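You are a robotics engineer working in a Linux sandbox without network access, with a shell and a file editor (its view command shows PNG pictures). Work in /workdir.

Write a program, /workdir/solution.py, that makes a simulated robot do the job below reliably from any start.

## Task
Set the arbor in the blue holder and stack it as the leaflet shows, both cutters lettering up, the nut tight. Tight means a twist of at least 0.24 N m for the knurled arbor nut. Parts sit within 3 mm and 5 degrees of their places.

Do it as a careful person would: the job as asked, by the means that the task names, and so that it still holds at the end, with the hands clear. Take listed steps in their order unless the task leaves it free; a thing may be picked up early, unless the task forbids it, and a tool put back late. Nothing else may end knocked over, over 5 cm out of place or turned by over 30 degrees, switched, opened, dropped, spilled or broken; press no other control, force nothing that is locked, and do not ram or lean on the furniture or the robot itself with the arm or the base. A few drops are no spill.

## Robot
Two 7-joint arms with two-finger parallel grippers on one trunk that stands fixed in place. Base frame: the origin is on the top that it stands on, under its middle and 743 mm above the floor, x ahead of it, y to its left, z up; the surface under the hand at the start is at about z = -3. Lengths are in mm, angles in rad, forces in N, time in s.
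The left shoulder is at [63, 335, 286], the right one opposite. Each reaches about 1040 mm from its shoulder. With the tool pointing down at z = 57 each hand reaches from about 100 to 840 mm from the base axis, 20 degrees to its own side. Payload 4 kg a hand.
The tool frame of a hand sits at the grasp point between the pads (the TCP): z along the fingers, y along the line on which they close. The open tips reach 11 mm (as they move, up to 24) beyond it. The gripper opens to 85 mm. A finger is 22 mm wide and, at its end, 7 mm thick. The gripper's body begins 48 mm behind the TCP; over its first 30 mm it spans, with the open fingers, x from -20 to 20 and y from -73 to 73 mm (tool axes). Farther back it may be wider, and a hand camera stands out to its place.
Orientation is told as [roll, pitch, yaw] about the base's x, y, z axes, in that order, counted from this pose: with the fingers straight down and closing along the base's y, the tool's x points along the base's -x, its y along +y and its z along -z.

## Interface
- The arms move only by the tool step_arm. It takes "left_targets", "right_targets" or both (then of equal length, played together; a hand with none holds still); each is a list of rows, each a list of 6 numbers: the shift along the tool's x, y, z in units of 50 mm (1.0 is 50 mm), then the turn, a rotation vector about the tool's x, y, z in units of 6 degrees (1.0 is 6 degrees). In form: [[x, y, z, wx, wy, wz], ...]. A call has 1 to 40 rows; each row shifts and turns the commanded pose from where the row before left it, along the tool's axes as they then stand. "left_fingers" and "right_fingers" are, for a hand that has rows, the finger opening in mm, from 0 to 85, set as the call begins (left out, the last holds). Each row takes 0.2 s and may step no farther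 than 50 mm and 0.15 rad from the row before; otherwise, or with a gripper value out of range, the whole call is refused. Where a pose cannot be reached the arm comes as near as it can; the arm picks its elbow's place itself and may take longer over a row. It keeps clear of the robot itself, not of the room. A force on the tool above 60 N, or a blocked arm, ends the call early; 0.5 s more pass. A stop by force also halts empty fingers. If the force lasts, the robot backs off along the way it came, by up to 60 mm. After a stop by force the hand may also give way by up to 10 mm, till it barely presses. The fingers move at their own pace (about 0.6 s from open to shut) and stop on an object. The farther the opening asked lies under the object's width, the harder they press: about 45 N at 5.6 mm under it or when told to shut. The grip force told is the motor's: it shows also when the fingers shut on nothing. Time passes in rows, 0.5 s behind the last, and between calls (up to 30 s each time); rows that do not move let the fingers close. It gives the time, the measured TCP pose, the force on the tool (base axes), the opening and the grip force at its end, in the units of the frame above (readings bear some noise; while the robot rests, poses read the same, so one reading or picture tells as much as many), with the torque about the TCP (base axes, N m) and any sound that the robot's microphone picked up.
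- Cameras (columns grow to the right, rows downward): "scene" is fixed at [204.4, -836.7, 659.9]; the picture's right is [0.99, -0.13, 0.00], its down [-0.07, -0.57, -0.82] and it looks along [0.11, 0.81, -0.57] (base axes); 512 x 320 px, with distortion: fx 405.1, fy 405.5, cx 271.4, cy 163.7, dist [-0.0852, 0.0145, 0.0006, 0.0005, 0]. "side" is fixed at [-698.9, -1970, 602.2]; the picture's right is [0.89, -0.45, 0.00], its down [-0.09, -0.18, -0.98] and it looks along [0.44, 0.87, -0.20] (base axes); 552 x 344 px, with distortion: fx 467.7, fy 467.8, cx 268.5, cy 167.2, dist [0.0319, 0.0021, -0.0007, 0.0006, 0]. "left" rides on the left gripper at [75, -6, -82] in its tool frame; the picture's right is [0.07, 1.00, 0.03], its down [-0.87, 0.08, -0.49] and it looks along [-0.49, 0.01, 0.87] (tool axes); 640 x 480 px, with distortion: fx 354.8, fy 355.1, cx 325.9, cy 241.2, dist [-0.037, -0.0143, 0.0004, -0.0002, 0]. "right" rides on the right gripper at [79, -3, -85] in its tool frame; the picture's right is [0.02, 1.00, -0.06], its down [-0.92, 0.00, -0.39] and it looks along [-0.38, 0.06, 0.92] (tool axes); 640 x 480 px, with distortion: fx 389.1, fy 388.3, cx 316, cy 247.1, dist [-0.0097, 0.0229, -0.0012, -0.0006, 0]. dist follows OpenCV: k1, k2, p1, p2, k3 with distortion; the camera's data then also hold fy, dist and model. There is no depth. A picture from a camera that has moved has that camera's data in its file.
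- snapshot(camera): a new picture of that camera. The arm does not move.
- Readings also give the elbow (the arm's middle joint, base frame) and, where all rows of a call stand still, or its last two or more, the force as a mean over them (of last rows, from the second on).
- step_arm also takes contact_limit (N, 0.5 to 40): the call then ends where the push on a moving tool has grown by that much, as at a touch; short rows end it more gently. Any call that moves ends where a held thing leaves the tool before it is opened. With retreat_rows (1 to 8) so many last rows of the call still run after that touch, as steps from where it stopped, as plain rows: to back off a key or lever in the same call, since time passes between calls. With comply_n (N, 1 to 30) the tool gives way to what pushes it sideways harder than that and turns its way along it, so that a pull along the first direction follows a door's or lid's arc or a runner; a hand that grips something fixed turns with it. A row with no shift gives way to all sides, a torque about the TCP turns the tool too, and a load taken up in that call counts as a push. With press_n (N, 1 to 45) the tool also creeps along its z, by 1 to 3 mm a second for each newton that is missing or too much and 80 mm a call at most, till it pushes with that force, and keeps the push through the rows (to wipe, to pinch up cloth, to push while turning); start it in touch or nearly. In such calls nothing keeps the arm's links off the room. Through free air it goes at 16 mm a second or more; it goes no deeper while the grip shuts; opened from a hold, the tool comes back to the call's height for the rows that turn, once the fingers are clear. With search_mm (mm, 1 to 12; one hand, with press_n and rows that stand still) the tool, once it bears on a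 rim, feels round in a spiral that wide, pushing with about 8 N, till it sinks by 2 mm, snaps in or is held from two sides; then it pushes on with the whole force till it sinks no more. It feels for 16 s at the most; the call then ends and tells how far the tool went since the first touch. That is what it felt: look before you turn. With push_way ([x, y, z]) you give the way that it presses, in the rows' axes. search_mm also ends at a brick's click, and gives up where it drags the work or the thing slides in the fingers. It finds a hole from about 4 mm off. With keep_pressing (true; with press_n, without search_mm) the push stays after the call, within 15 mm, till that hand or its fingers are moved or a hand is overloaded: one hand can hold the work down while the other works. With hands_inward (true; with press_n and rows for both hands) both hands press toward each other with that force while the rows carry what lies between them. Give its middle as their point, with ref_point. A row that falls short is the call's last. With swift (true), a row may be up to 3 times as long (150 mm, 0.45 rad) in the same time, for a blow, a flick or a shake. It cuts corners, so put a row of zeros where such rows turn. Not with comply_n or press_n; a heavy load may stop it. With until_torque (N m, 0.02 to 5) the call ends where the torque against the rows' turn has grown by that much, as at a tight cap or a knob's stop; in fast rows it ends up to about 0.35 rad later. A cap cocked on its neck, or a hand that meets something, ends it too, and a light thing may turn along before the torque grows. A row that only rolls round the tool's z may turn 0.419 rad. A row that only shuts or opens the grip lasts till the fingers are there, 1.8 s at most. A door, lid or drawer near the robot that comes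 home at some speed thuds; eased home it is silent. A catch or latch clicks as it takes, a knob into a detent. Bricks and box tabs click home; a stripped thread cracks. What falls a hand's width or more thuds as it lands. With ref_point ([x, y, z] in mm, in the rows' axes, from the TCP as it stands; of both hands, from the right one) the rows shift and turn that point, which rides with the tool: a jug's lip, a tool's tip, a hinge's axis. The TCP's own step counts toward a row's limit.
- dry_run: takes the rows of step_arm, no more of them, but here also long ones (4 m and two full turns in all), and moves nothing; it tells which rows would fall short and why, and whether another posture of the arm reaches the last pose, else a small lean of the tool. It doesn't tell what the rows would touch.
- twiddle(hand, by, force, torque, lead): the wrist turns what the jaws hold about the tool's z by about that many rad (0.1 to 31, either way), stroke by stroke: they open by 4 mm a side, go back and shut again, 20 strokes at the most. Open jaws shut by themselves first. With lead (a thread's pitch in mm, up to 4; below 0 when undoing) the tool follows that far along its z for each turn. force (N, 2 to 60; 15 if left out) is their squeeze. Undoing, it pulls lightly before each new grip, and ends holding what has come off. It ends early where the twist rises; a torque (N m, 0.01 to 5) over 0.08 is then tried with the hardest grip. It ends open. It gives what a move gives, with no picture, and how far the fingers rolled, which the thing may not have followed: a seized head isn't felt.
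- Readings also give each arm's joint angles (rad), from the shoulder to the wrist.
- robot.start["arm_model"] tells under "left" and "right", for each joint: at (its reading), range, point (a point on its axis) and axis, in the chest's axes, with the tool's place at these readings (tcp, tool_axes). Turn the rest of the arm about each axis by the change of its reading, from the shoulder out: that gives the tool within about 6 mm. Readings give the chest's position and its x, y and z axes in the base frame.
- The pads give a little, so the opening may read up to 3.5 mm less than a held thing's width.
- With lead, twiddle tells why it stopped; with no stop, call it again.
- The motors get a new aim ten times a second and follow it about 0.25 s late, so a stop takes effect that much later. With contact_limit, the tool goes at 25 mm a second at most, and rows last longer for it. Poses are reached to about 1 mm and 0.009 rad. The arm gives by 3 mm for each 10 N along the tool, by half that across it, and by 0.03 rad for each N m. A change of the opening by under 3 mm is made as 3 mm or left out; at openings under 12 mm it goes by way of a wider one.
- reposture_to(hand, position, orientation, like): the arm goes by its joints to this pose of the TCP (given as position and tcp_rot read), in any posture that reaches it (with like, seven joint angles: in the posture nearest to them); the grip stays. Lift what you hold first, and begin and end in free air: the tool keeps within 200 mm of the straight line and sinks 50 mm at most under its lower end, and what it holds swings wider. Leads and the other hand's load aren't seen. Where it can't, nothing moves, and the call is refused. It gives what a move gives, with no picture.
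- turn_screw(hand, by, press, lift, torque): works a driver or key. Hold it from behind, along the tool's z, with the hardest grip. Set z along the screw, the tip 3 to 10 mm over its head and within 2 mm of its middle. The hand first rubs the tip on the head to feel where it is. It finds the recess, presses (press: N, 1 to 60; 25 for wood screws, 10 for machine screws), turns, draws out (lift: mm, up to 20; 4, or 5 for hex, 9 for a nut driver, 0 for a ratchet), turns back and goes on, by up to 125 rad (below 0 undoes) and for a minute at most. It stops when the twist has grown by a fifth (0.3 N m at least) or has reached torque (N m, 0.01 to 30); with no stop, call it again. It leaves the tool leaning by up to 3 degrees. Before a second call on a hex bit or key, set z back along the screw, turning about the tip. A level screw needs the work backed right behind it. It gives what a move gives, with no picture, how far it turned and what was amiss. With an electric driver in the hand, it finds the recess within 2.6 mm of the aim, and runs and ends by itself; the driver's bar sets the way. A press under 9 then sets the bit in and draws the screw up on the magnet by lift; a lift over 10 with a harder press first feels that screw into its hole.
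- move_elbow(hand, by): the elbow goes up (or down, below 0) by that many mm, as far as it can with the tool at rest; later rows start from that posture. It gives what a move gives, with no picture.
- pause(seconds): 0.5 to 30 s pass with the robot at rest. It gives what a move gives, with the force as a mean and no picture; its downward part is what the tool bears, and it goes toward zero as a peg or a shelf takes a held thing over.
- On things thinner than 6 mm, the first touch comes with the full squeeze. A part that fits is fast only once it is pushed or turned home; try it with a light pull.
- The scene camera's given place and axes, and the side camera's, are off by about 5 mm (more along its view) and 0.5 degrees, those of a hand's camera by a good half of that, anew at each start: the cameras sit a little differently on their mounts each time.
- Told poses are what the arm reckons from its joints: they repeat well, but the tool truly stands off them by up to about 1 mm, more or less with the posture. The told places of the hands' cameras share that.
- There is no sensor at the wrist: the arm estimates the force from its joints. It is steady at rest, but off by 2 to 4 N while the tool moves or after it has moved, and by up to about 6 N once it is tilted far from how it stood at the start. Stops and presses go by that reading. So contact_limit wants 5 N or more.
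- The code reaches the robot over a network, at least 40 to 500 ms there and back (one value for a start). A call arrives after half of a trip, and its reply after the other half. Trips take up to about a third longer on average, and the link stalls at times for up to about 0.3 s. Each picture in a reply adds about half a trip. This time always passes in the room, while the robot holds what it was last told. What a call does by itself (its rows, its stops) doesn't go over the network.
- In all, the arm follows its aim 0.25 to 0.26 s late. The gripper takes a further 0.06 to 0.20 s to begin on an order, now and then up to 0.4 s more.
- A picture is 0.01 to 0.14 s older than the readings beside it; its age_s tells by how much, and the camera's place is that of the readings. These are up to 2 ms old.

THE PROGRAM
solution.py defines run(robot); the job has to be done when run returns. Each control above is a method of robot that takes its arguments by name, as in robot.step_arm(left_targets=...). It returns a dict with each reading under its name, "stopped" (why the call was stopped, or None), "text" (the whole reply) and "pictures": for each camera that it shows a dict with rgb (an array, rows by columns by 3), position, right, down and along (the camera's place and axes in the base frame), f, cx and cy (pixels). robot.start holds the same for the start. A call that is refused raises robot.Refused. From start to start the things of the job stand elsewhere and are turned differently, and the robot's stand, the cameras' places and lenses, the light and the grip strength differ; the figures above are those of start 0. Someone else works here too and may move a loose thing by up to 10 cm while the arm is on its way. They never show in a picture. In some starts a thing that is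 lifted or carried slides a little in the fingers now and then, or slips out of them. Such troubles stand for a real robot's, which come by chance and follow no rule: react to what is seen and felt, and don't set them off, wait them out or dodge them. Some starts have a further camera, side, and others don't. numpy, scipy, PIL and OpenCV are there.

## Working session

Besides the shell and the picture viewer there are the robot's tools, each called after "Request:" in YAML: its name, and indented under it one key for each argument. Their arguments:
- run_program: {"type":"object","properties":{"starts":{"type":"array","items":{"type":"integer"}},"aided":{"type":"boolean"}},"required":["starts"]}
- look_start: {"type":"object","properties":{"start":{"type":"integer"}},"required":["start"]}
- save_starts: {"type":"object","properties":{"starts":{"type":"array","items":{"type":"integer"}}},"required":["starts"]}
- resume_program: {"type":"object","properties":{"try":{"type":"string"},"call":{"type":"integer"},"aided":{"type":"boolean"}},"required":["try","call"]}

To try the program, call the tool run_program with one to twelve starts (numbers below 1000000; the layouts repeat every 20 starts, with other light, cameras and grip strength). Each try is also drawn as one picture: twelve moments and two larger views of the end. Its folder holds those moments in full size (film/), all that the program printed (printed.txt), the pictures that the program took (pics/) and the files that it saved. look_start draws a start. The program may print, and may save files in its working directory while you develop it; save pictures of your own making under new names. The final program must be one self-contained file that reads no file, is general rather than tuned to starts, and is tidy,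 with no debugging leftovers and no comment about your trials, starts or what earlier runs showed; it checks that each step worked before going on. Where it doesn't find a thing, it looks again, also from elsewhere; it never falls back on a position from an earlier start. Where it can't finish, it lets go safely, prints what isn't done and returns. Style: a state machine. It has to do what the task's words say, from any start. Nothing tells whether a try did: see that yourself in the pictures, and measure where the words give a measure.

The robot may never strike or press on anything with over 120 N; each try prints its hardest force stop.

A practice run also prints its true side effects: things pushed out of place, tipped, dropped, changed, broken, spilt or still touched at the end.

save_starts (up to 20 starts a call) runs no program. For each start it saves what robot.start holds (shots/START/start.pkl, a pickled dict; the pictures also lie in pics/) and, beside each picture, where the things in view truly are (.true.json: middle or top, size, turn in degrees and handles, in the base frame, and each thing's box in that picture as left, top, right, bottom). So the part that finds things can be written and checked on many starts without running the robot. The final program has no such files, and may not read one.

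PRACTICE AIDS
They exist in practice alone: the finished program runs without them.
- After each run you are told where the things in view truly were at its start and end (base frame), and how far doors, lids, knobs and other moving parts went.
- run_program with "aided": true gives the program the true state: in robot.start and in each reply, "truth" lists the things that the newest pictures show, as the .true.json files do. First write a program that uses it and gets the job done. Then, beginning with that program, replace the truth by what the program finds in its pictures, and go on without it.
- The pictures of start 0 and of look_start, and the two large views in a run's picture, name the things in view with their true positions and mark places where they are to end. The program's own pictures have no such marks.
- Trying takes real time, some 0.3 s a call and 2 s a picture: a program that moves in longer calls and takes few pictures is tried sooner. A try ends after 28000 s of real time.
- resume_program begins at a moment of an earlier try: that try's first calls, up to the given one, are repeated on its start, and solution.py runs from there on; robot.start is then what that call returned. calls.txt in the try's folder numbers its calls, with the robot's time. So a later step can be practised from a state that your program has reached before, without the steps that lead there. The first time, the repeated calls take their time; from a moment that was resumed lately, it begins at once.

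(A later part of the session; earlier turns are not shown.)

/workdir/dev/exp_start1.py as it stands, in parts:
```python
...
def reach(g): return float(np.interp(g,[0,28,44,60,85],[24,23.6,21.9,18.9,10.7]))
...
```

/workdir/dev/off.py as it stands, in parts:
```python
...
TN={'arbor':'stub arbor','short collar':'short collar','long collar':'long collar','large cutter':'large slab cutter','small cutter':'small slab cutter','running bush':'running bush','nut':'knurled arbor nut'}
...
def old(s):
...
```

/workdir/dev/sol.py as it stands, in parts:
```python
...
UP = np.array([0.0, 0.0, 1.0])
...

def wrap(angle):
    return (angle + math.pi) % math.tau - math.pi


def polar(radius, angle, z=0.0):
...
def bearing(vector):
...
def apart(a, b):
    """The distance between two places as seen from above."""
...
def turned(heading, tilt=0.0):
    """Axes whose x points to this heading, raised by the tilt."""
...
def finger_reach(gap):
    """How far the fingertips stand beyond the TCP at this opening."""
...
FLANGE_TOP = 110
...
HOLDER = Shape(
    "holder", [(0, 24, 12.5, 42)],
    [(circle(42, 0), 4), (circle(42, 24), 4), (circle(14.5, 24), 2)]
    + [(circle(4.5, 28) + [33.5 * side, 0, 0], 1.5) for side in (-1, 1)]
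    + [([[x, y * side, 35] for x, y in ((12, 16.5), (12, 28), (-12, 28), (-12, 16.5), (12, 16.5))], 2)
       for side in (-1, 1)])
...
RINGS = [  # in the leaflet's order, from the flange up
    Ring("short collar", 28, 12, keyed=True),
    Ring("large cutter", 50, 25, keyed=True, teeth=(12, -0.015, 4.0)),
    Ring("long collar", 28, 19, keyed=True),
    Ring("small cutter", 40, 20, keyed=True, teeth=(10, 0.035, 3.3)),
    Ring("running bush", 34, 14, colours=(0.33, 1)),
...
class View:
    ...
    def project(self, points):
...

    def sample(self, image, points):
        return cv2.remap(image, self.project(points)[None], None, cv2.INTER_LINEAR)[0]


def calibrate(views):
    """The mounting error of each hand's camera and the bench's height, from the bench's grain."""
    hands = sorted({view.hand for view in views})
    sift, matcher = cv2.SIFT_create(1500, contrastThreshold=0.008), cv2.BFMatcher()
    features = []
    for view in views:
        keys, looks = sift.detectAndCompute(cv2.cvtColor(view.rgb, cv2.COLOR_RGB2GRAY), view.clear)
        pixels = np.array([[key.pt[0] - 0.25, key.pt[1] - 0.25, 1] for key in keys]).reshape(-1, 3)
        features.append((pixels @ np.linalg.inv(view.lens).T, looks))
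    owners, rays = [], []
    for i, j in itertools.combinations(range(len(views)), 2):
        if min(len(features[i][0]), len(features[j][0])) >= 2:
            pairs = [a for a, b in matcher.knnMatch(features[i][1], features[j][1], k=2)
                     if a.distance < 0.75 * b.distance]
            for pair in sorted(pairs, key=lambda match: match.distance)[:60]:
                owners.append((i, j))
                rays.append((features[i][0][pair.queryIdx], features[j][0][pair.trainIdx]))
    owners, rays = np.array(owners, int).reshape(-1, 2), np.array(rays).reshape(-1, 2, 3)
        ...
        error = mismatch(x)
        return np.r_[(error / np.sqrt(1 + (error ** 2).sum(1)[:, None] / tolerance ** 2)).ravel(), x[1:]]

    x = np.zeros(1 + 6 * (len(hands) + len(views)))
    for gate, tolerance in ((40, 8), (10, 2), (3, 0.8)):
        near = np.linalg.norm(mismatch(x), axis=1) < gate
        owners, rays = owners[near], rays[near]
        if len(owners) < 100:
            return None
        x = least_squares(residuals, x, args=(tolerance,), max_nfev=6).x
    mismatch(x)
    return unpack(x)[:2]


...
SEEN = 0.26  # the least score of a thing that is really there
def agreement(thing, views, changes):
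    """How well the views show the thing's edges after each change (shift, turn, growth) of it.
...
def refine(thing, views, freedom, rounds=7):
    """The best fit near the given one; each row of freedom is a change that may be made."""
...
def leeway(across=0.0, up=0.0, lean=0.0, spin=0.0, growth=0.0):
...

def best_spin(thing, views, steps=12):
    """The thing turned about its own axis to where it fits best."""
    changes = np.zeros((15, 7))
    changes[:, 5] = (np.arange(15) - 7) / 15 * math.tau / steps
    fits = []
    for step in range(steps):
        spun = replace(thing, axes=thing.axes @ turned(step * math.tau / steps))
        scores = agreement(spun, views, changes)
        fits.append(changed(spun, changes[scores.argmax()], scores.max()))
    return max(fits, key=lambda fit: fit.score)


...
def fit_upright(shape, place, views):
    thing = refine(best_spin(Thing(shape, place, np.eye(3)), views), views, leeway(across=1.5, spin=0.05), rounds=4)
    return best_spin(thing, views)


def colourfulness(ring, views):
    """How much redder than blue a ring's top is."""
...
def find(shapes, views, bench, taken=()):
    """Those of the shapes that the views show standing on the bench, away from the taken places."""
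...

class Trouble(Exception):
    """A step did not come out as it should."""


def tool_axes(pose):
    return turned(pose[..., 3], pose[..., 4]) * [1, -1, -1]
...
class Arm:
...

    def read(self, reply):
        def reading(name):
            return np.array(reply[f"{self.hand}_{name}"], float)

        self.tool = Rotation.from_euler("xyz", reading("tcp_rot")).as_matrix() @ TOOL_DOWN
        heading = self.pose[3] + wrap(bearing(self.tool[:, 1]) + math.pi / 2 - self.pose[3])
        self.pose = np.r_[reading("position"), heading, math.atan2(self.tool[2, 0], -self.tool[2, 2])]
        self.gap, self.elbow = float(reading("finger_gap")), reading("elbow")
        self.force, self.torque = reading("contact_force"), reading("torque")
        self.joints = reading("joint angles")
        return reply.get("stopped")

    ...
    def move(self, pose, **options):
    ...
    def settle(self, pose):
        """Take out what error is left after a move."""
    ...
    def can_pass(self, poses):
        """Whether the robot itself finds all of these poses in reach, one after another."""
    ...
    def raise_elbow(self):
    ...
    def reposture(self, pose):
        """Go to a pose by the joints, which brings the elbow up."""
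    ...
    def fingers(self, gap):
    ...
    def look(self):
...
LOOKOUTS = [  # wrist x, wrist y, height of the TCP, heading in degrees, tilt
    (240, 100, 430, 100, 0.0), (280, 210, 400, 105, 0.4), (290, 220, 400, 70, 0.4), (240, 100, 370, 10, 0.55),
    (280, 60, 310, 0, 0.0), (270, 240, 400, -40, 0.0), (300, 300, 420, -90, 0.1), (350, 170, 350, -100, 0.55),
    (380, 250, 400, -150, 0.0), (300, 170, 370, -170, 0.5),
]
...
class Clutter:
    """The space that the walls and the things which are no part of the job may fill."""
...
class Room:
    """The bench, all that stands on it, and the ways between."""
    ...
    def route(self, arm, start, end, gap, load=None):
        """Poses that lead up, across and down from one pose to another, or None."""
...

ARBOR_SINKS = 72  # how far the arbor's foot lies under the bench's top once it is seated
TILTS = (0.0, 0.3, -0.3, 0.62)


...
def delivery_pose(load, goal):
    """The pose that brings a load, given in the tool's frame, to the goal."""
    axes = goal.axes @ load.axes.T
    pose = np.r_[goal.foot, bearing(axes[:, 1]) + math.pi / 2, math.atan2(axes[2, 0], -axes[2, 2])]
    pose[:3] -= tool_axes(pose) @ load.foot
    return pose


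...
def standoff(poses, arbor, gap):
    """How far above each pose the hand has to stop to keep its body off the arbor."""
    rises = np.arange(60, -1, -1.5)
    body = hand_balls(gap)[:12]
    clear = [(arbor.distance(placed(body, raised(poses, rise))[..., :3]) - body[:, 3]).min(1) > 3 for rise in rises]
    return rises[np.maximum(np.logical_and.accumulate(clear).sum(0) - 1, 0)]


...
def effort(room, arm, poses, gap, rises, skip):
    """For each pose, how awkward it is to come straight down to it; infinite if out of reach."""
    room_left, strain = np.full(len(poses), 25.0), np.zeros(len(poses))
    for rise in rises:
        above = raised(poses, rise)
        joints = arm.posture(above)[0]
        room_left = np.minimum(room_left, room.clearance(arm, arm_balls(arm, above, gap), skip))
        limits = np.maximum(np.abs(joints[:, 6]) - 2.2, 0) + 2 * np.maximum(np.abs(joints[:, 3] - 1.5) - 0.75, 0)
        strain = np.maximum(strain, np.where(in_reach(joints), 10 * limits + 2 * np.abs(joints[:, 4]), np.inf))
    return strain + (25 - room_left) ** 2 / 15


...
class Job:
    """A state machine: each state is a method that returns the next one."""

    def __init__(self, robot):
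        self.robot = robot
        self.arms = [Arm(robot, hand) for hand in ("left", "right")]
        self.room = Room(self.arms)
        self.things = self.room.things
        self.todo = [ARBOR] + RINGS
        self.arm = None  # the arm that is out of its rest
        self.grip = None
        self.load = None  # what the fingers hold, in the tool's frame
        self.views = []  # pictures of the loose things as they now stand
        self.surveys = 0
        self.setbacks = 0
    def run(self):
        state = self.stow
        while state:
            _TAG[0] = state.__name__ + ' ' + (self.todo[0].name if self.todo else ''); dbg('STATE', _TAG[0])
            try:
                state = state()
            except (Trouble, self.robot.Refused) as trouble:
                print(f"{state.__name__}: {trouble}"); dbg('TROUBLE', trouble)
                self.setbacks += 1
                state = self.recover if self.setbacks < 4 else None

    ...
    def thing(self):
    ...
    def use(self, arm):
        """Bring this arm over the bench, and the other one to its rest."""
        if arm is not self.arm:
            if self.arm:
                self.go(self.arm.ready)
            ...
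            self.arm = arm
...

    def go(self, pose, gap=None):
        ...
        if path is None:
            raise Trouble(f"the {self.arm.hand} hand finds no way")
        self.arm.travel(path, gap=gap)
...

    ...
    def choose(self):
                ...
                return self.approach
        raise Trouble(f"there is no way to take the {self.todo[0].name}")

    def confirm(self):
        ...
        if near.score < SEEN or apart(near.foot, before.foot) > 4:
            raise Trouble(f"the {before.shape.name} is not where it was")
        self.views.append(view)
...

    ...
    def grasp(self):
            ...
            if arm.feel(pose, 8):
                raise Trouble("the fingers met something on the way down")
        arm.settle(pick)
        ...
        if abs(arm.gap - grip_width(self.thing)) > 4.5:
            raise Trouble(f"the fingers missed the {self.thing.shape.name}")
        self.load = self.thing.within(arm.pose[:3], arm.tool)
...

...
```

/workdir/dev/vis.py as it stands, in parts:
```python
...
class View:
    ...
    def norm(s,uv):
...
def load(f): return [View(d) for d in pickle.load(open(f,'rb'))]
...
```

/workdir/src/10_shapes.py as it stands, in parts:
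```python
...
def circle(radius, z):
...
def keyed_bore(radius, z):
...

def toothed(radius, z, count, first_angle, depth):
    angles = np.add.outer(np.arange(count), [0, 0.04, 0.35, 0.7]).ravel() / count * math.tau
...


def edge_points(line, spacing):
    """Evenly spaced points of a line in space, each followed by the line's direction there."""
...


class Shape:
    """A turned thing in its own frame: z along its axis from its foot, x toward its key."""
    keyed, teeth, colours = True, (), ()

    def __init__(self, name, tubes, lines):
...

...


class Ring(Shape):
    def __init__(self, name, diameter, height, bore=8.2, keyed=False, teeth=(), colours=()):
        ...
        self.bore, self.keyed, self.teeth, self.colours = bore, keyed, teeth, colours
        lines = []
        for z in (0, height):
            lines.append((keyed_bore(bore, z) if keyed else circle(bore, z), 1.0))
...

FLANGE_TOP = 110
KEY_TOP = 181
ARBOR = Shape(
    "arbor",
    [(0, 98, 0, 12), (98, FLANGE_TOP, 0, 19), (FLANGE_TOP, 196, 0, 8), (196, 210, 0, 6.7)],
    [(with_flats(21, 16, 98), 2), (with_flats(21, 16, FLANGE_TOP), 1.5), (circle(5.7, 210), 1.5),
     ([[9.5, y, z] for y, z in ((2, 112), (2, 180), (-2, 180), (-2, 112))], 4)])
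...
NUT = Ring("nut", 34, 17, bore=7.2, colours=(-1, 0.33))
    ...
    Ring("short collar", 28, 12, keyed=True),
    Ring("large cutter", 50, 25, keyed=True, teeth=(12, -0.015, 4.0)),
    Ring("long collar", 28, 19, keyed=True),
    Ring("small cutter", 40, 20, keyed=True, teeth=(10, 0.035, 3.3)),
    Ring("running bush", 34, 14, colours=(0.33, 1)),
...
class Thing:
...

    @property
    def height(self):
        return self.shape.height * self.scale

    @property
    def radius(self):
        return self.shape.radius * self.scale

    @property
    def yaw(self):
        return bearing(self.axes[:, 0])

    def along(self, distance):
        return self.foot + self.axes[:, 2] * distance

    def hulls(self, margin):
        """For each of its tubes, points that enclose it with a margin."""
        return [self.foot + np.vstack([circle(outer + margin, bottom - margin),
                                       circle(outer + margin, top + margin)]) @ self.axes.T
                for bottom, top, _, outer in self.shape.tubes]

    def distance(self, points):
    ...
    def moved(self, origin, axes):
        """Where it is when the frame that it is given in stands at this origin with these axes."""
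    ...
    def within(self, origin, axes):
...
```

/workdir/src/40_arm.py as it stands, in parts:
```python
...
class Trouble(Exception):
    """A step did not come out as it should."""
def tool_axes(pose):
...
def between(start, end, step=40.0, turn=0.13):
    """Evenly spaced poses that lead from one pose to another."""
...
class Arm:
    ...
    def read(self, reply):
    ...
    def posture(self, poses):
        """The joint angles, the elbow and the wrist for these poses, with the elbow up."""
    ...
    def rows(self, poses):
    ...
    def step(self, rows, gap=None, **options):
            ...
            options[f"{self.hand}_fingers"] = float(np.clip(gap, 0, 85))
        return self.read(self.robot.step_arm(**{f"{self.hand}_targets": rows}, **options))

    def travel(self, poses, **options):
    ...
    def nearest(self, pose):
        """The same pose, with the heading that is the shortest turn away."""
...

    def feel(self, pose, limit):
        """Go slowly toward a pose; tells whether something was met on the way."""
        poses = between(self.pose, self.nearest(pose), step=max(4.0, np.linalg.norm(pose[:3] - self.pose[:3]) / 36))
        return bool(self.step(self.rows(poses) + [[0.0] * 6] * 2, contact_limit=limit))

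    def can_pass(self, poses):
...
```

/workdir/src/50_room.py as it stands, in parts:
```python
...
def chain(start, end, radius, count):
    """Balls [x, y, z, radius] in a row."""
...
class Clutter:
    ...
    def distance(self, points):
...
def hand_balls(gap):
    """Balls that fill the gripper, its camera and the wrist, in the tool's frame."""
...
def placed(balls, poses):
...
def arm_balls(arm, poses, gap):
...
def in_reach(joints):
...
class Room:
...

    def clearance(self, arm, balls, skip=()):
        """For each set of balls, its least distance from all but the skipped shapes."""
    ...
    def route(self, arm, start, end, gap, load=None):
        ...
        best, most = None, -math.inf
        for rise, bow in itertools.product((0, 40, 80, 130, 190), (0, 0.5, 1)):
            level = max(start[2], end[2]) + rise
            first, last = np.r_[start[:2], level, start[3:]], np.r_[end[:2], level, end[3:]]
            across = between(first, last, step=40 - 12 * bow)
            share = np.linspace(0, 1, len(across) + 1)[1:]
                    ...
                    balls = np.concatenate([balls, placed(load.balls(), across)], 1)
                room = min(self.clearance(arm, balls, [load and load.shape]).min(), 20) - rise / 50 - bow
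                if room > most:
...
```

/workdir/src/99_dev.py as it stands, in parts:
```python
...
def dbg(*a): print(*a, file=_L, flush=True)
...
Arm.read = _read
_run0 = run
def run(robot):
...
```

View /workdir/tmp/m1.png

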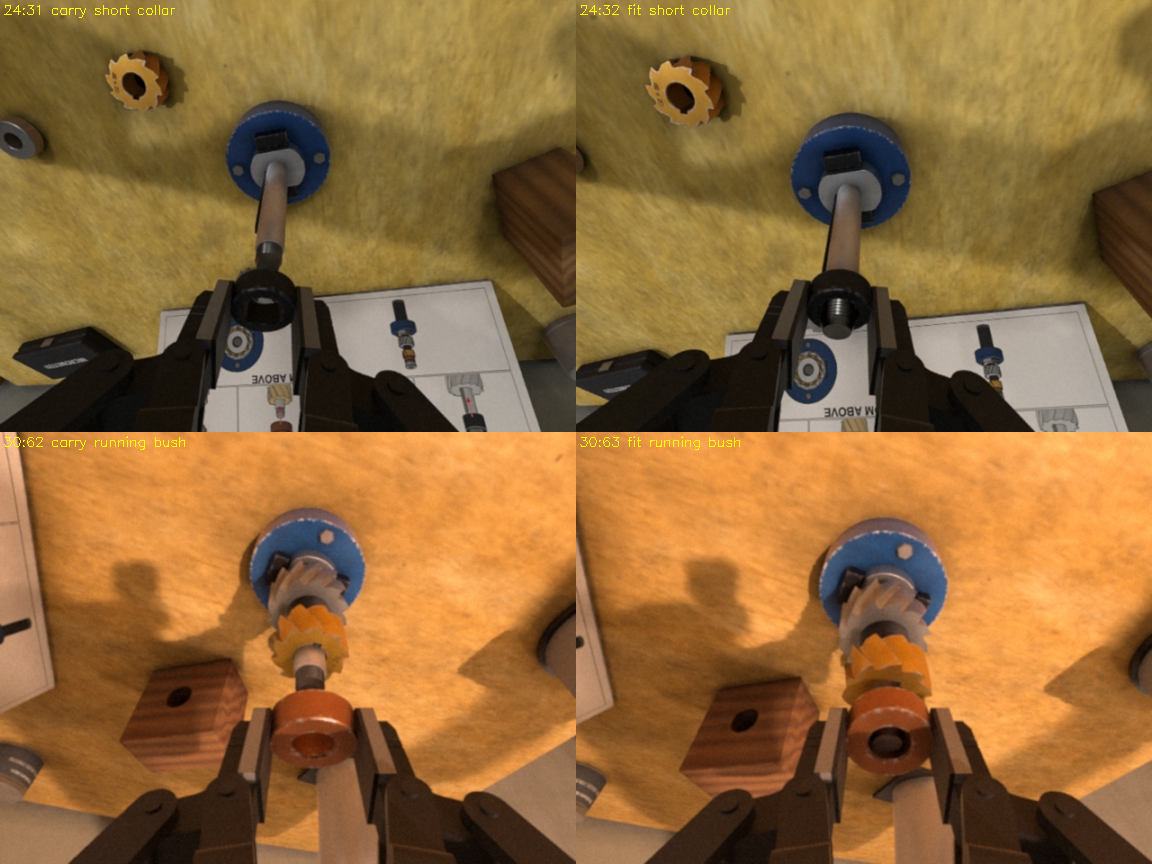

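```bash
cd /workdir && cp -r src src_v1 && python3 - <<'E'
import re
def sub(f,a,b,n=1):
    s=open(f).read(); assert a in s,(f,a); open(f,'w').write(s.replace(a,b,n))
f='src/10_shapes.py'
sub(f,'''    keyed, teeth, colours = True, (), ()
''','''    keyed, reversible, teeth, colours = True, False, (), ()
''')
sub(f,'''        lines = []
        for z in (0, height):''','''        self.reversible = not teeth
        lines = []
        for z in (0, height):''')
sub(f,'''    def along(self, distance):
        return self.foot + self.axes[:, 2] * distance
''','''    @property
    def upright(self):
        return self.axes[2, 2] > 0.995

    @property
    def middle(self):
        return self.along(self.height / 2)

    def along(self, distance):
        return self.foot + self.axes[:, 2] * distance

    def flipped(self):
        return replace(self, foot=self.along(self.height), axes=self.axes * [1, -1, -1])

    def shifted(self, way):
        return replace(self, foot=self.foot + way)

    def resting(self, place):
        """The thing, turned as it is, with its middle over this place and its lowest point level with it."""
        return self.shifted(place - np.r_[self.middle[:2], np.vstack(self.hulls(0))[:, 2].min()])
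''')
f='src/40_arm.py'
sub(f,'''        return self.read(self.robot.step_arm(**{f"{self.hand}_targets": rows}, **options))
''','''        stopped = self.read(self.robot.step_arm(**{f"{self.hand}_targets": rows}, **options))
        if stopped and "left the tool" in stopped:
            raise Trouble(f"the {self.hand} hand has lost what it held")
        return stopped
''')
sub(f,'''    def feel(self, pose, limit):
        """Go slowly toward a pose; tells whether something was met on the way."""
        poses = between(self.pose, self.nearest(pose), step=max(4.0, np.linalg.norm(pose[:3] - self.pose[:3]) / 36))
        return bool(self.step(self.rows(poses) + [[0.0] * 6] * 2, contact_limit=limit))
''','''    def feel(self, pose, limit, step=2.5):
        """Go slowly toward a pose; tells whether something was met on the way."""
        poses = between(self.pose, self.nearest(pose), step)
        return any(self.step(self.rows(leg) + [[0.0] * 6] * 2, contact_limit=limit)
                   for leg in np.array_split(poses, math.ceil(len(poses) / 38)))
''')
f='src/50_room.py'
sub(f,'''        for rise, bow in itertools.product((0, 40, 80, 130, 190), (0, 0.5, 1)):
            level = max(start[2], end[2]) + rise
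            first, last = np.r_[start[:2], level, start[3:]], np.r_[end[:2], level, end[3:]]
''','''        for rise, bow in itertools.product((0, 40, 80, 130, 190, -60, -150), (0, 0.5, 1)):
            level = max(start[2], end[2]) + rise
            first, last = (np.r_[pose[:2], max(level, pose[2]), pose[3:]] for pose in (start, end))
''')
sub(f,"- rise / 50 - bow","- abs(rise) / 50 - bow")
E
cat > src/60_grip.py <<'E'


# ---------------------------------------------------------------- choosing a grip
# The slant of a grip is the tilt that the hand has when what it holds stands upright.

QUARTER = math.pi / 2
HALF_PAD = 11
STEEP_SLANTS = (0.0, 0.3, -0.3, 0.62)  # these suit the stacking
FLAT_SLANTS = (1.17, QUARTER)  # these take a lying thing from above
TILT_RANGE = (-0.7, 1.27)  # beyond it the camera or the wrist would meet the bench


def grip_width(thing):
    if thing.shape is ARBOR:
        return (16 if thing.upright else 24) * thing.scale  # by the spindle, or else by the shank
    return 2 * thing.radius


def grip_pose(thing, heading, slant, bench):
    """The pose in which the pads lie on both sides of a thing, clear of its foot and of the bench."""
    lowest = (160 if thing.upright else 55) if thing.shape is ARBOR else max(2.5, thing.height - 17)
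    beyond = math.copysign(HALF_PAD * (math.cos(slant) - math.cos(2 * slant)), slant)
    lean = math.atan2(thing.axes[:, 2] @ polar(1, heading), thing.axes[2, 2])
    tips = thing.foot + turned(heading, -lean) @ [beyond, 0, lowest + HALF_PAD * abs(math.sin(slant))]
    tips[2] = max(tips[2], bench + 2.5 + HALF_PAD * abs(math.sin(slant - lean)))
    pose = np.r_[tips, heading, slant - lean]
    pose[:3] -= tool_axes(pose)[:, 2] * finger_reach(grip_width(thing))
    return pose


def holds(thing, bench):
    """The poses in which a thing can be gripped, and for each the thing in the tool's frame."""
    standing = thing.upright or thing.flipped().upright
    headings = (thing.yaw + np.radians(np.arange(0, 360, 12)) if standing
                else bearing(thing.axes[:, 2]) + np.array([0, math.pi]))
    if thing.shape is ARBOR and standing:  # the pads must not come on the key
        headings = headings[np.abs(np.sin(headings - thing.yaw)) < 0.45]
    slants = STEEP_SLANTS if thing.upright else FLAT_SLANTS
    if thing.shape is not ARBOR and not thing.upright:
        slants += (-0.4, 0.0, 0.45, 0.95)
    picks, loads = [], []
    for stance, heading, slant in itertools.product((thing, thing.flipped()), headings, slants):
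        pick = grip_pose(stance, heading, slant, bench)
        if TILT_RANGE[0] < pick[4] < TILT_RANGE[1] and (stance is thing or thing.shape is not ARBOR):
            picks.append(pick)
            loads.append((stance if thing.shape.reversible else thing).within(pick[:3], tool_axes(pick)))
    return np.array(picks), loads


def resting_tilt(load):
    """The hand's tilt that sets a load down as nearly upright as can be, and the quarter turns it then lacks."""
    slant = math.atan2(load.axes[0, 2], -load.axes[2, 2])
    tilts = ((wrap(slant + turns * QUARTER), abs(turns)) for turns in (0, 1, -1, 2))
    return next((tilt, turns) for tilt, turns in tilts if TILT_RANGE[0] < tilt < TILT_RANGE[1])


def delivery_pose(load, goal):
    """The pose that brings a load, given in the tool's frame, to the goal."""
    axes = goal.axes @ load.axes.T
    pose = np.r_[goal.foot, bearing(axes[:, 1]) + QUARTER, math.atan2(axes[2, 0], -axes[2, 2])]
    pose[:3] -= tool_axes(pose) @ load.foot
    return pose


def raised(poses, by):
    return poses + np.multiply.outer(by, [0, 0, 1, 0, 0])


def standoff(poses, arbor, gap):
    """How far above each pose the hand has to stop to keep its body off the arbor."""
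    rises = np.arange(60, -1, -1.5)
    body = hand_balls(gap)[:12]
    clear = [(arbor.distance(placed(body, raised(poses, rise))[..., :3]) - body[:, 3]).min(1) > 3 for rise in rises]
    return rises[np.maximum(np.logical_and.accumulate(clear).sum(0) - 1, 0)]


def effort(room, arm, poses, gap, rises, skip):
    """For each pose, how awkward it is to come straight down to it; infinite if out of reach."""
    room_left, strain = np.full(len(poses), 25.0), np.zeros(len(poses))
    for rise in rises:
        above = raised(poses, rise)
        joints = arm.posture(above)[0]
        room_left = np.minimum(room_left, room.clearance(arm, arm_balls(arm, above, gap), skip))
        limits = np.maximum(np.abs(joints[:, 6]) - 2.2, 0) + 2 * np.maximum(np.abs(joints[:, 3] - 1.5) - 0.75, 0)
        strain = np.maximum(strain, np.where(in_reach(joints), 10 * limits + 2 * np.abs(joints[:, 4]), np.inf))
    return strain + (25 - room_left) ** 2 / 15


@dataclass
class Grip:
    """One way to take a thing; without a goal it is only set down, to be taken anew."""
    cost: float
    arm: Arm
    pick: np.ndarray
    opening: float
    load: Thing
    goal: Thing = None


def grips(room, thing, goals, detour):
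    """The ways to bring a thing to one of the goals; setting it down in between costs the detour."""
    picks, loads = holds(thing, room.bench)
    if not loads:
        return []
    width = grip_width(thing)
    tilts, turns = np.array([resting_tilt(load) for load in loads]).T
    straight, roundabout, easiest = [], [], math.inf
    for arm in room.arms:
        taking = np.array([effort(room, arm, picks, width + spare, (0, 25, 60, 110, 160), room.column(thing)) + extra
                           for spare, extra in ((26, 0), (12, 4))])
        openings = width + np.array([26, 12])[taking.argmin(0)]
        taking = taking.min(0) + np.maximum(20 * tilts, -35 * tilts)
        roundabout += map(Grip, taking + 40 * turns, itertools.repeat(arm), picks, openings, loads)
        for goal in goals if thing.upright else []:
            puts = np.array([delivery_pose(load, goal) for load in loads])
            short = np.zeros(len(puts)) if thing.shape is ARBOR else standoff(puts, room.things[ARBOR], width)
            putting = 0.1 * short + effort(room, arm, raised(puts, short), width + 16, (0, 60, 130), room.column(goal))
            if thing.shape is NUT:
                putting[np.abs(tilts) > 0.1] = math.inf
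            easiest = min(easiest, putting.min())
            straight += map(Grip, taking + putting, itertools.repeat(arm), picks, openings, loads, itertools.repeat(goal))
    for grip in roundabout:
        grip.cost += easiest + detour if thing.upright else 0
    return [grip for grip in straight + roundabout if grip.cost < math.inf]


def parking(room, arm, load, wish):
    """The load as it would rest on a free spot of the bench near the wished place."""
    spots = np.array([[x, y, room.bench] for x in range(210, 571, 30) for y in range(-300, 301, 30)])
    space = room.clearance(arm, chain(spots + 16 * UP, spots + 60 * UP, 16, 2), [load.shape])
    merits = np.minimum(space, 70) / 2 - np.linalg.norm(spots - wish, axis=1) / 30
    best = np.argsort(-merits)[:8]
    stances = [load.moved(np.zeros(3), tool_axes(np.array([0, 0, 0, heading, resting_tilt(load)[0]])))
               for heading in np.radians(np.arange(0, 360, 20))]
    goals = [stance.resting(spot) for spot in spots[best] for stance in stances]
    puts = np.array([delivery_pose(load, goal) for goal in goals])
    costs = effort(room, arm, puts, 2 * load.radius + 16, (0, 60, 130, 200), [load.shape])
    return goals[np.argmin(costs - np.repeat(merits[best], len(stances)))]
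E
python3 - <<'E'
def sub(f,a,b,n=1):
    s=open(f).read(); assert a in s,(f,a); open(f,'w').write(s.replace(a,b,n))
f='/workdir/src/50_room.py'
sub(f,'''    def clearance(self, arm, balls, skip=()):''','''    def column(self, thing):
        """The thing's shape, and those that share its axis."""
        return [thing.shape] + [shape for shape, other in self.things.items() if apart(other.foot, thing.foot) < 10]

    def clearance(self, arm, balls, skip=()):''')
sub('/workdir/src/10_shapes.py','''KEY_TOP = 181
''','''ARBOR_SINKS = 72  # how far the arbor's foot lies under the bench's top once it is seated
PITCH = 1.5
''')
E
grep -n "KEY_TOP" src/*; grep -n -A12 "STATE tighten" data/r25.log | cut -c1-250
```

```text
314:STATE tighten nut
315-12.008 5
316-   t409.3 r [364.1 109.8 158.4] [-1.129, 0.005] lean -0.003 g 50.4 F [ 0.8 -0.1 -0.6] T [-0.15  0.02 -0.03] q [ 1.14  0.67  0.3   1.42 -0.2   1.09 -1.94]  
317-12.008 5
318-   t468.3 r [364.4 109.  155.7] [-0.566, 0.014] lean 0.014 g 50.4 F [ 0.8 -0.7  0.6] T [ 0.04 -0.03  0.05] q [ 1.11  0.68  0.24  1.4  -0.15  1.1  -1.41]  
319-12.008 6
320-   t528.9 r [364.6 109.9 152.9] [-0.004, 0.012] lean 0.032 g 50.4 F [ 0.2 -0.4  0.5] T [ 0.14  0.08 -0.02] q [ 1.02  0.68  0.07  1.39 -0.02  1.09 -0.96]  
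321-2.094 4
322-   t554.1 r [364.1 109.6 151.9] [-1.136, 0.037] lean 0.007 g 50.4 F [ 0.7 -0.4  0.4] T [ 0.1  -0.02  0.11] q [ 1.18  0.7   0.35  1.4  -0.21  1.11 -1.94] the twist at the wrist rose to the torque asked for 
323-STATE release nut
324-   t555.5 r [364.1 109.6 151.9] [-1.136, 0.037] lean 0.007 g 50.4 F [ 0.7 -0.4  0.3] T [ 0.1  -0.01  0.1 ] q [ 1.18  0.7   0.35  1.4  -0.21  1.11 -1.94]  
325-   t557.0 r [364.3 109.3 199. ] [-1.136, 0.033] lean -0.002 g 50.4 F [ 2.1 -0.6  0.4] T [ 0.16  0.07 -0.07] q [ 1.18  0.64  0.36  1.33 -0.2   1.22 -1.95]  
326-   shot 68
```

```bash
cd /workdir && cat > src/80_job.py <<'E'


# ---------------------------------------------------------------- the job

PATIENCE = 9  # setbacks with one part before the job is given up
NUDGES = [(0, 20), (0.07, 15), (-0.07, 15), (0.14, 15), (-0.14, 15), (0, 30), (0.22, 15), (-0.22, 15)]  # turn, push
TORQUE = 0.45  # N m, well over the 0.24 that counts as tight


class Job:
    """A state machine: each state is a method that returns the next one.

    stow -> survey -> choose -> approach -> grasp -> carry -> fit [-> tighten] -> inspect -> choose ... -> finish
    A thing that has to be righted or taken anew goes grasp -> park -> choose.
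    Any trouble leads to recover, and from there to a new survey.
    """

    def __init__(self, robot):
        self.robot = robot
        self.arms = [Arm(robot, hand) for hand in ("left", "right")]
        self.room = Room(self.arms)
        self.things = self.room.things
        self.todo = [ARBOR] + RINGS
        self.arm = None  # the arm that is out of its rest
        self.grip = None
        self.load = None  # what the fingers hold, in the tool's frame
        self.sighted = None  # the load as the hand's camera last showed it
        self.views = []  # pictures of the loose things as they now stand
        self.setbacks = 0

    def run(self):
        state = self.stow
        while state:
            try:
                state = state()
            except (Trouble, self.robot.Refused) as trouble:
                print(f"{state.__name__}: {trouble}")
                self.setbacks += 1
                state = None if state == self.let_go else self.recover if self.setbacks < PATIENCE + 3 else self.let_go
        if self.todo:
            print("Not done, still to be fitted:", ", ".join(shape.name for shape in self.todo))
        else:
            print("The arbor is stacked and its nut is tight.")

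    # ---- helpers

    @property
    def thing(self):
        return self.things[self.todo[0]]

    @property
    def held(self):
        return self.load.moved(*self.arm.frame)

    def use(self, arm):
        """Bring this arm over the bench, and the other one to its rest."""
        if arm is not self.arm:
            if self.arm:
                self.go(self.arm.ready)
                self.arm.reposture(self.arm.rest)
            self.arm = None
            if arm:
                arm.reposture(arm.ready)
                self.arm = arm

    def go(self, pose, gap=None):
        path = self.room.route(self.arm, self.arm.pose, pose, gap or self.arm.gap, self.load)
        if path is None:
            raise Trouble(f"the {self.arm.hand} hand finds no way")
        self.arm.travel(path, gap=gap)
        self.arm.raise_elbow()
        self.arm.settle(path[-1])

    def over(self, pose):
        """The pose from which the hand comes straight down to this one."""
        return np.r_[pose[:2], max(self.room.bench + 190, pose[2] + 85), pose[3:]]

    def seat(self):
        """Where the next part's foot belongs, and the height at which it enters."""
        if self.todo[0] is ARBOR:
            return self.things[HOLDER].along(-ARBOR_SINKS), self.things[HOLDER].along(HOLDER.height + 11)[2]
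        arbor = self.things[ARBOR]
        level = FLANGE_TOP + sum(self.things[ring].height for ring in RINGS if ring not in self.todo)
        return arbor.along(level), arbor.along(arbor.height)[2]

    def goals(self):
        shape = self.todo[0]
        if shape is ARBOR:
            yaws = self.things[HOLDER].yaw + np.array([0, math.pi])
        else:
            yaws = self.things[ARBOR].yaw + np.arange(1 if shape.keyed else 6)
        return [replace(self.thing, foot=self.seat()[0], axes=turned(yaw)) for yaw in yaws]

    def entry(self, load, goal):
        """The pose from which a load is lowered to its seat."""
        return raised(delivery_pose(load, goal), self.seat()[1] + 15 - goal.foot[2])

    def confirm(self):
        """Look at the next thing from close by; tells whether the chosen grip still suits it."""
        view, before = self.arm.look(), self.thing
        if not view.shows(before):
            return True
        near = refine(before, [view], leeway(across=2))
        dbg('NEAR', near.foot, round(near.score, 2))
        if near.score < SEEN or apart(near.foot, before.foot) > 4:
            raise Trouble(f"the {before.shape.name} is not where it was")
        self.views.append(view)
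        if before.shape.keyed and before.upright:
            spun = best_stance(refine(near, self.views, leeway(across=0.7)), self.views)
            near = spun.shifted(near.middle - spun.middle)
            dbg('SPUN', round(math.degrees(spun.yaw)), spun.upright, round(spun.score, 2))
        self.things[before.shape] = near
        self.grip.pick[:3] += near.middle - before.middle
        return np.linalg.norm(near.axes - before.axes) < 0.3

    def watch_load(self):
        """Follow the load if it has slid in the fingers."""
        view, before = self.arm.look(), self.sighted.moved(*self.arm.frame)
        still = refine(before, [view], leeway(across=0.15, up=0.15))
        freedom = leeway(across=1.2, up=1.2, lean=0.04, spin=0.07 * before.shape.keyed)
        slid = best_of(refine(before.shifted(-UP * depth), [view], freedom) for depth in (0, 3, 6, 9))
        dbg('LOAD', (slid.middle - before.middle) @ self.arm.tool, np.degrees(Rotation.from_matrix(slid.axes @ before.axes.T).as_rotvec()) @ self.arm.tool, round(still.score, 2), round(slid.score, 2), 'SLID' * (slid.score > max(SEEN, 1.25 * still.score)))
        if slid.score > max(SEEN, 1.25 * still.score):
            self.load = self.held.within(before.foot, before.axes).moved(slid.foot, slid.axes).within(*self.arm.frame)
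            self.sighted = slid.within(*self.arm.frame)

    def release(self):
        self.arm.fingers(2 * self.todo[0].radius + 16)
        self.load = None
        self.arm.move(self.over(self.arm.pose))

    # ---- states

    def stow(self):
        for arm in self.arms:
            arm.move(np.r_[arm.pose[:2], max(420, arm.pose[2]), arm.pose[3:]])
        for arm in sorted(self.arms, key=lambda arm: -arm.side * arm.pose[1]):
            arm.reposture(arm.rest)
        return self.survey

    def survey(self):
        """Look over the whole bench with both hands, after each setback from other places."""
        self.views = []
        change = np.array([0, 0, 12, 14, 0.05]) * [0, 1, -1][self.setbacks % 3]
        for arm in sorted(self.arms, key=lambda arm: arm is not self.arm):
            self.use(arm)
            self.go(arm.ready)
            arm.pose[3] = wrap(arm.pose[3])
            for lookout in LOOKOUTS + change:
                arm.move(arm.lookout(*lookout), gap=85)
                self.views.append(arm.look())
            arm.reposture(arm.ready)
        if self.room.bench is None:
            self.room.bench, errors = calibrate(self.views)
            for arm in self.arms:
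                arm.mount_error = errors[arm.hand]
            dbg('CAL', self.room.bench, errors)
        return self.locate

    def locate(self):
        """Find the parts and the obstacles in the survey's pictures."""
        shape, bench = self.todo[0], self.room.bench
        for loose in self.todo:
            self.things.pop(loose, None)
        wanted = self.todo + [HOLDER] * (HOLDER not in self.things)
        self.things.update(find(wanted, self.views, bench, [thing.foot for thing in self.things.values()]))
        for f in self.things.values(): dbg('FOUND', f.shape.name, f.foot, f.upright, round(math.degrees(f.yaw)), round(f.score, 2))
        self.room.clutter = Clutter(self.views, bench, self.things.values())
        for needed in (HOLDER, shape):
            if needed not in self.things:
                raise Trouble(f"the {needed.name} is not to be seen")
        return self.choose

    def choose(self):
        """Settle on a hand and a grip that get the next part to its seat, or at least nearer to it."""
        if not self.todo or self.setbacks >= PATIENCE:
            return self.finish
        options = grips(self.room, self.thing, self.goals(), 15 + 10 * self.setbacks)
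        options.sort(key=lambda grip: grip.cost + 3 * (grip.arm is not self.arm))
        for grip in options[:40]:
            over = self.over(grip.pick)
            end = (self.entry(grip.load, grip.goal) if grip.goal
                   else self.over(delivery_pose(grip.load, self.spot(grip.arm, grip.load))))
            onward = self.room.route(grip.arm, over, end, grip.opening, grip.load)
            if onward is None:
                continue
            self.use(grip.arm)
            there = self.room.route(grip.arm, grip.arm.pose, over, grip.opening)
            if there is not None and grip.arm.can_pass(np.vstack([there[::4], over, grip.pick, over, onward[::4], end])):
                self.grip = grip
                dbg('GRIP', grip.arm.hand, round(grip.cost), grip.pick, grip.opening, 'straight' if grip.goal else 'via the bench')
                return self.approach
        raise Trouble(f"there is no way to take the {self.todo[0].name}")

    def spot(self, arm, load):
        return parking(self.room, arm, load, [380, 0, self.room.bench] + polar(100, 2.4 * self.setbacks))

    def approach(self):
        self.go(self.over(self.grip.pick), self.grip.opening)
        return self.grasp if self.confirm() else self.choose

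    def grasp(self):
        arm = self.arm
        if arm.feel(raised(self.grip.pick, 45), 8, step=5) or arm.feel(self.grip.pick, 8):
            raise Trouble("the fingers met something on the way down")
        arm.settle(self.grip.pick)
        if not self.confirm():
            arm.move(self.over(arm.pose))
            return self.choose
        arm.fingers(0)
        if abs(arm.gap - grip_width(self.thing)) > 4.5:
            raise Trouble(f"the fingers missed the {self.thing.shape.name}")
        self.load = self.thing.within(*arm.frame)
        self.load.foot[1] = 0
        freedom = leeway(across=1.2, up=1.2, lean=0.02, spin=0.04 * self.load.shape.keyed)
        self.sighted = refine(self.held, [arm.look()], freedom).within(*arm.frame)
        dbg('BASE', self.sighted.middle - self.load.middle, np.degrees(Rotation.from_matrix(self.sighted.axes @ self.load.axes.T).as_rotvec()), round(self.sighted.score, 2))
        return self.carry if self.grip.goal else self.park

    def park(self):
        """Set the load down on a free spot of the bench."""
        arm = self.arm
        arm.move(self.over(arm.pose))
        self.watch_load()
        goal = self.spot(arm, self.load)
        self.go(self.over(delivery_pose(self.load, goal)))
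        self.watch_load()
        put = delivery_pose(self.load, goal)
        if not arm.feel(raised(put, 15), 8, step=5):
            arm.feel(raised(put, -8), 6, step=1.5)
        dbg('PARK', self.held.foot - goal.foot)
        if self.held.foot[2] > goal.foot[2] + 12:
            raise Trouble("the spot on the bench is not free")
        self.release()
        self.things[goal.shape], self.views = goal, []
        self.setbacks += 1
        return self.choose

    def carry(self):
        self.arm.move(self.over(self.arm.pose))
        self.go(self.entry(self.load, self.grip.goal))
        self.watch_load()
        self.arm.settle(self.entry(self.load, self.grip.goal))
        return self.fit

    def fit(self):
        """Lower the load to its seat by feel, turning it to and fro where it catches."""
        arm, goal = self.arm, self.grip.goal
        short = 0 if goal.shape is ARBOR else standoff(delivery_pose(self.load, goal)[None], self.things[ARBOR], arm.gap)[0]
        push, caught, nudges = 10, None, iter(())
        while True:
            arm.feel(raised(arm.pose, goal.foot[2] - self.held.foot[2] + (short or -7)), push)
            foot = self.held.foot
            dbg('FIT', push, short, foot - goal.foot, round(math.degrees(wrap(self.held.yaw - goal.yaw))))
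            if foot[2] - goal.foot[2] < short + (12 if goal.shape is NUT else 5):
                return self.tighten if goal.shape is NUT else self.inspect
            if caught is None or foot[2] < caught.foot[2] - 5:
                caught, nudges = self.held, iter(NUDGES)
            turn, push = next(nudges, (None, None))
            if push is None:
                if foot[2] < self.seat()[1] - 20:
                    self.release()
                raise Trouble(f"the {goal.shape.name} does not go home")
            aim = replace(goal, foot=foot + 3 * UP, axes=turned(caught.yaw + turn))
            arm.move(arm.nearest(delivery_pose(self.load, aim)))

    def tighten(self):
        """Run the nut down its thread until the twist has risen to the torque."""
        arm, seat = self.arm, self.seat()[0]
        start, travel = arm.pose.copy(), self.held.foot[2] - seat[2]
        self.load = None
        for _ in range(6):
            stopped = arm.read(self.robot.twiddle(hand=arm.hand, by=10, force=15, torque=TORQUE, lead=PITCH))
            dbg('TWIST', stopped, round(start[2] - arm.pose[2], 1), round(travel, 1))
            if stopped:
                break
            arm.move(np.r_[seat[:2], arm.pose[2:4], 0])
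        return self.inspect

    def inspect(self):
        """Let go of the part and see that it sits where it belongs."""
        goal = self.grip.goal
        self.release()
        seen = refine(goal, [self.arm.look()], leeway(across=1, spin=0.02))
        dbg('SET', seen.foot - goal.foot, round(math.degrees(wrap(seen.yaw - goal.yaw)), 1), round(seen.score, 2))
        self.things[self.todo.pop(0)], self.setbacks = goal, 0
        return self.choose

    def recover(self):
        """Set down what is still in the fingers, and get the hand up and out of the way."""
        arm = self.arm
        if arm is None:
            return self.stow
        if self.load:
            arm.fingers(0)
            if abs(arm.gap - grip_width(self.thing)) < 4.5:
                return self.park
            self.load = None
        if self.grip:
            arm.fingers(self.grip.opening)
            if arm.pose[2] < 260:
                arm.move(self.over(arm.pose))
        return self.survey if self.todo and self.setbacks < PATIENCE else self.finish

    def let_go(self):
        """The last resort: lower the load until something bears it, and open the fingers."""
        if self.load:
            self.arm.feel(raised(self.arm.pose, self.room.bench - self.arm.pose[2]), 8)
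            self.release()

    def finish(self):
        self.use(None)


def run(robot):
    Job(robot).run()
E
python3 - <<'E'
def sub(f,a,b,n=1):
    s=open(f).read(); assert a in s,(f,a); open(f,'w').write(s.replace(a,b,n))
f='/workdir/src/40_arm.py'
sub(f,'''class Trouble(Exception):
    """A step did not come out as it should."""


''','')
sub(f,'''    def read(self, reply):''','''    @property
    def frame(self):
        return self.pose[:3], self.tool

    def read(self, reply):''')
sub('/workdir/src/00_head.py','''def wrap(''','''class Trouble(Exception):
    """A step did not come out as it should."""


def wrap(''')
f='/workdir/src/20_view.py'
sub(f,'''            return None
''','''            raise Trouble("the pictures show too little of the bench")
''')
sub(f,'''    def sample(self, image, points):
        return cv2.remap(image, self.project(points)[None], None, cv2.INTER_LINEAR)[0]
''','''    def sample(self, image, points):
        return cv2.remap(image, self.project(points)[None], None, cv2.INTER_LINEAR)[0]

    def shows(self, thing):
        return self.sample(self.clear, thing.foot + thing.shape.rims[:, :3] @ thing.axes.T).mean() > 0.4
''')
f='/workdir/src/30_fit.py'
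sub(f,'''    for view in views:
        edges = thing.shape.edges((view.eye - thing.foot) @ thing.axes / thing.scale)
        if len(edges) == 0 or view.sample(view.clear, thing.foot + edges[:, :3] @ thing.axes.T).mean() < 0.4:
            continue
''','''    for view in (view for view in views if view.shows(thing)):
        edges = thing.shape.edges((view.eye - thing.foot) @ thing.axes / thing.scale)
''')
sub(f,'''    return max(fits, key=lambda fit: fit.score)
''','''    return best_of(fits)


def best_stance(thing, views):
    """As best_spin; the way a cutter's teeth run also tells which face bears the lettering."""
    return best_of(best_spin(stance, views) for stance in [thing] + [thing.flipped()] * bool(thing.shape.teeth))
''')
sub(f,'''def best_spin(''','''def best_of(fits):
    return max(fits, key=lambda fit: fit.score)


def best_spin(''')
sub(f,'''    return best_spin(thing, views)


def colourfulness''','''    return best_stance(thing, views)


def colourfulness''')
f='/workdir/src/99_dev.py'
sub(f,'''_run0 = run''','''def _wrap_state(name):
    f = getattr(Job, name)
    def g(self):
        _TAG[0] = name + ' ' + (self.todo[0].name if self.todo else ''); dbg('STATE', _TAG[0])
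        try: return f(self)
        except Exception as e: dbg('TROUBLE', e); raise
    g.__name__ = name; setattr(Job, name, g)
for _n in 'stow survey locate choose approach grasp park carry fit tighten inspect recover let_go finish'.split(): _wrap_state(_n)
_run0 = run''')
E
cat > build.sh <<'E'
#!/bin/sh
# ./build.sh [dev [extra.py]]: joins src/ into solution.py; "dev" keeps dbg lines and adds the recorder
cd /workdir; cat src/[0-8]*.py | grep -v "dbg(" > dev/sol.py; cp dev/sol.py solution.py
[ "$1" = dev ] && cat src/[0-8]*.py $2 src/9*.py > solution.py
python3 -m py_compile solution.py dev/sol.py; wc -l solution.py
E
./build.sh dev
cat > tmp/c1.py <<'E'
import sys; sys.path.insert(0,'dev')
from off import *
for s in range(int(sys.argv[1]),21,2):
    V,T,z=old(s);o=[]
    for sh in RINGS:
        if not sh.teeth: continue
        t=T.get(TN[sh.name])
        if t is None: continue
        th=fit_upright(sh,np.r_[t['centre'][:2],z],V)
        a=best_spin(th,V);b=best_spin(th.flipped(),V)
        o.append(f"{th.upright} {a.score:.2f} {b.score:.2f}")
    print(s,o,flush=True)
E
export OMP_NUM_THREADS=1 OPENBLAS_NUM_THREADS=1; python3 tmp/c1.py 1 & python3 tmp/c1.py 2; wait
```

```text
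1297 solution.py
1 ['True 0.59 0.34', 'True 0.58 0.42']
2 ['True 0.57 0.33', 'True 0.47 0.36']
3 ['True 0.58 0.38', 'True 0.50 0.38']
4 ['True 0.58 0.37', 'True 0.54 0.41']
5 ['True 0.56 0.34', 'True 0.48 0.38']
6 ['True 0.54 0.38', 'True 0.48 0.38']
7 ['True 0.55 0.35', 'True 0.52 0.38']
8 ['True 0.59 0.36', 'True 0.53 0.39']
9 ['True 0.60 0.35', 'True 0.54 0.41']
10 ['True 0.55 0.31', 'True 0.44 0.35']
11 ['True 0.57 0.37', 'True 0.43 0.34']
12 ['True 0.44 0.27', 'True 0.42 0.29']
13 ['True 0.51 0.29', 'True 0.43 0.34']
14 ['True 0.57 0.35', 'True 0.49 0.38']
15 ['True 0.54 0.31', 'True 0.46 0.35']
17 ['True 0.51 0.30', 'True 0.58 0.40']
16 ['True 0.50 0.32', 'True 0.48 0.40']
18 ['True 0.59 0.38', 'True 0.52 0.41']
19 ['True 0.52 0.34', 'True 0.53 0.41']
20 ['True 0.46 0.29', 'True 0.51 0.40']
```

```bash
cd /workdir && python3 - <<'E'
def sub(f,a,b,n=1):
    s=open(f).read(); assert a in s,(f,a); open(f,'w').write(s.replace(a,b,n))
f='/workdir/src/10_shapes.py'
s=open(f).read()
a=s.index('def toothed'); b=s.index('def edge_points')
s=s[:a]+'''def toothed(radius, height, count, first_angle, depth, twist):
    """A cutter's outline on both faces and the edges of its helical teeth."""
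    shares = np.add.outer(np.arange(count), [0, 0.04, 0.35, 0.7]).ravel() / count
    angles = np.r_[shares, 1] * math.tau + first_angle
    radii = np.resize(radius - depth * np.array([1, 0, 0.17, 0.58]), len(angles))
    helix = np.linspace(0, 1, 6)
    return ([polar(radii, angles, height), polar(radii, angles + twist, 0)]
            + [polar(radius, angle + twist * helix, height * (1 - helix)) for angle in angles[1::4]])


'''+s[b:]
open(f,'w').write(s)
sub(f,'''        lines = []
        for z in (0, height):
            lines.append((keyed_bore(bore, z) if keyed else circle(bore, z), 1.0))
            lines.append((toothed(radius, z, *teeth) if teeth else circle(radius, z), 1.8))
        super().__init__(name, [(0, height, bore, radius)], lines)
''','''        inner = [keyed_bore(bore, z) if keyed else circle(bore, z) for z in (0, height)]
        outer = toothed(radius, height, *teeth) if teeth else [circle(radius, z) for z in (0, height)]
        super().__init__(name, [(0, height, bore, radius)], zip(inner + outer, [1, 1, 1.8, 1.8] + [4] * len(outer)))
''')
sub(f,"(12, -0.015, 4.0)","(12, -0.015, 4.0, 0.0)")
sub(f,"(10, 0.035, 3.3)","(10, 0.035, 3.3, 0.0)")
E
./build.sh dev
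cat > tmp/c2.py <<'E'
import sys; sys.path.insert(0,'dev')
from off import *
k=int(sys.argv[1]);sh=RINGS[k];tw=np.arange(-0.9,0.91,0.03);tot=0
for s in (1,2,4,7,8,9,17):
    V,T,z=old(s);t=T[TN[sh.name]]
    th=fit_upright(sh,np.r_[t['centre'][:2],z],V);th=refine(th,V,leeway(across=.5,spin=.02))
    tot=tot+np.array([agreement(replace(th,shape=Ring(sh.name,2*sh.radius,sh.height,keyed=True,teeth=sh.teeth[:3]+(w,))),V,np.zeros(7))[0] for w in tw])/7
print(sh.name,' '.join(f'{w:.2f}:{x:.2f}' for w,x in zip(tw,tot)))
E
export OMP_NUM_THREADS=1 OPENBLAS_NUM_THREADS=1; python3 tmp/c2.py 1 & python3 tmp/c2.py 3; wait
```

```text
1299 solution.py
large cutter -0.90:0.49 -0.87:0.48 -0.84:0.48 -0.81:0.48 -0.78:0.48 -0.75:0.48 -0.72:0.48 -0.69:0.48 -0.66:0.49 -0.63:0.49 -0.60:0.50 -0.57:0.51 -0.54:0.51 -0.51:0.52 -0.48:0.52 -0.45:0.51 -0.42:0.50 -0.39:0.50 -0.36:0.49 -0.33:0.49 -0.30:0.48 -0.27:0.49 -0.24:0.49 -0.21:0.49 -0.18:0.48 -0.15:0.48 -0.12:0.48 -0.09:0.48 -0.06:0.49 -0.03:0.49 0.00:0.49 0.03:0.49 0.06:0.49 0.09:0.49 0.12:0.48 0.15:0.48 0.18:0.48 0.21:0.48 0.24:0.48 0.27:0.48 0.30:0.47 0.33:0.47 0.36:0.47 0.39:0.47 0.42:0.47 0.45:0.47 0.48:0.48 0.51:0.48 0.54:0.48 0.57:0.48 0.60:0.48 0.63:0.48 0.66:0.47 0.69:0.46 0.72:0.46 0.75:0.46 0.78:0.46 0.81:0.47 0.84:0.47 0.87:0.47 0.90:0.48
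small cutter -0.90:0.47 -0.87:0.47 -0.84:0.47 -0.81:0.47 -0.78:0.48 -0.75:0.48 -0.72:0.48 -0.69:0.48 -0.66:0.48 -0.63:0.48 -0.60:0.48 -0.57:0.47 -0.54:0.47 -0.51:0.47 -0.48:0.46 -0.45:0.47 -0.42:0.47 -0.39:0.47 -0.36:0.47 -0.33:0.47 -0.30:0.47 -0.27:0.47 -0.24:0.47 -0.21:0.47 -0.18:0.47 -0.15:0.48 -0.12:0.48 -0.09:0.48 -0.06:0.48 -0.03:0.48 0.00:0.48 0.03:0.48 0.06:0.48 0.09:0.48 0.12:0.47 0.15:0.47 0.18:0.47 0.21:0.47 0.24:0.47 0.27:0.47 0.30:0.47 0.33:0.47 0.36:0.48 0.39:0.48 0.42:0.48 0.45:0.49 0.48:0.49 0.51:0.50 0.54:0.50 0.57:0.51 0.60:0.51 0.63:0.51 0.66:0.51 0.69:0.50 0.72:0.50 0.75:0.50 0.78:0.49 0.81:0.49 0.84:0.48 0.87:0.48 0.90:0.48
```

```bash
cd /workdir && sed -i 's/(12, -0.015, 4.0, 0.0)/(12, -0.015, 4.0, -0.5)/; s/(10, 0.035, 3.3, 0.0)/(10, 0.035, 3.3, 0.6)/' src/10_shapes.py && cat > dev/expA.py <<'E'

def run(robot):
    j = Job(robot); j.stow(); j.survey(); j.locate()
    def cycle(sh):
        j.todo = [sh]; st = j.choose
        try:
            while st.__name__ != 'park': st = st()
            st()
        except (Trouble, robot.Refused) as e:
            print(sh.name, e)
            try:
                st = j.recover()
                if st.__name__ == 'park': st()
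            except Trouble as e: print('rec', e)
        j.setbacks %= 7
    for sh in RINGS:
        sh.reversible = False
        j.things[sh] = j.things[sh].flipped(); cycle(sh)
    j.survey()
    for sh in (RINGS[0], RINGS[1], RINGS[3], NUT): cycle(sh)
    j.survey()
E
./build.sh dev dev/expA.py
```

```text
1320 solution.py
```

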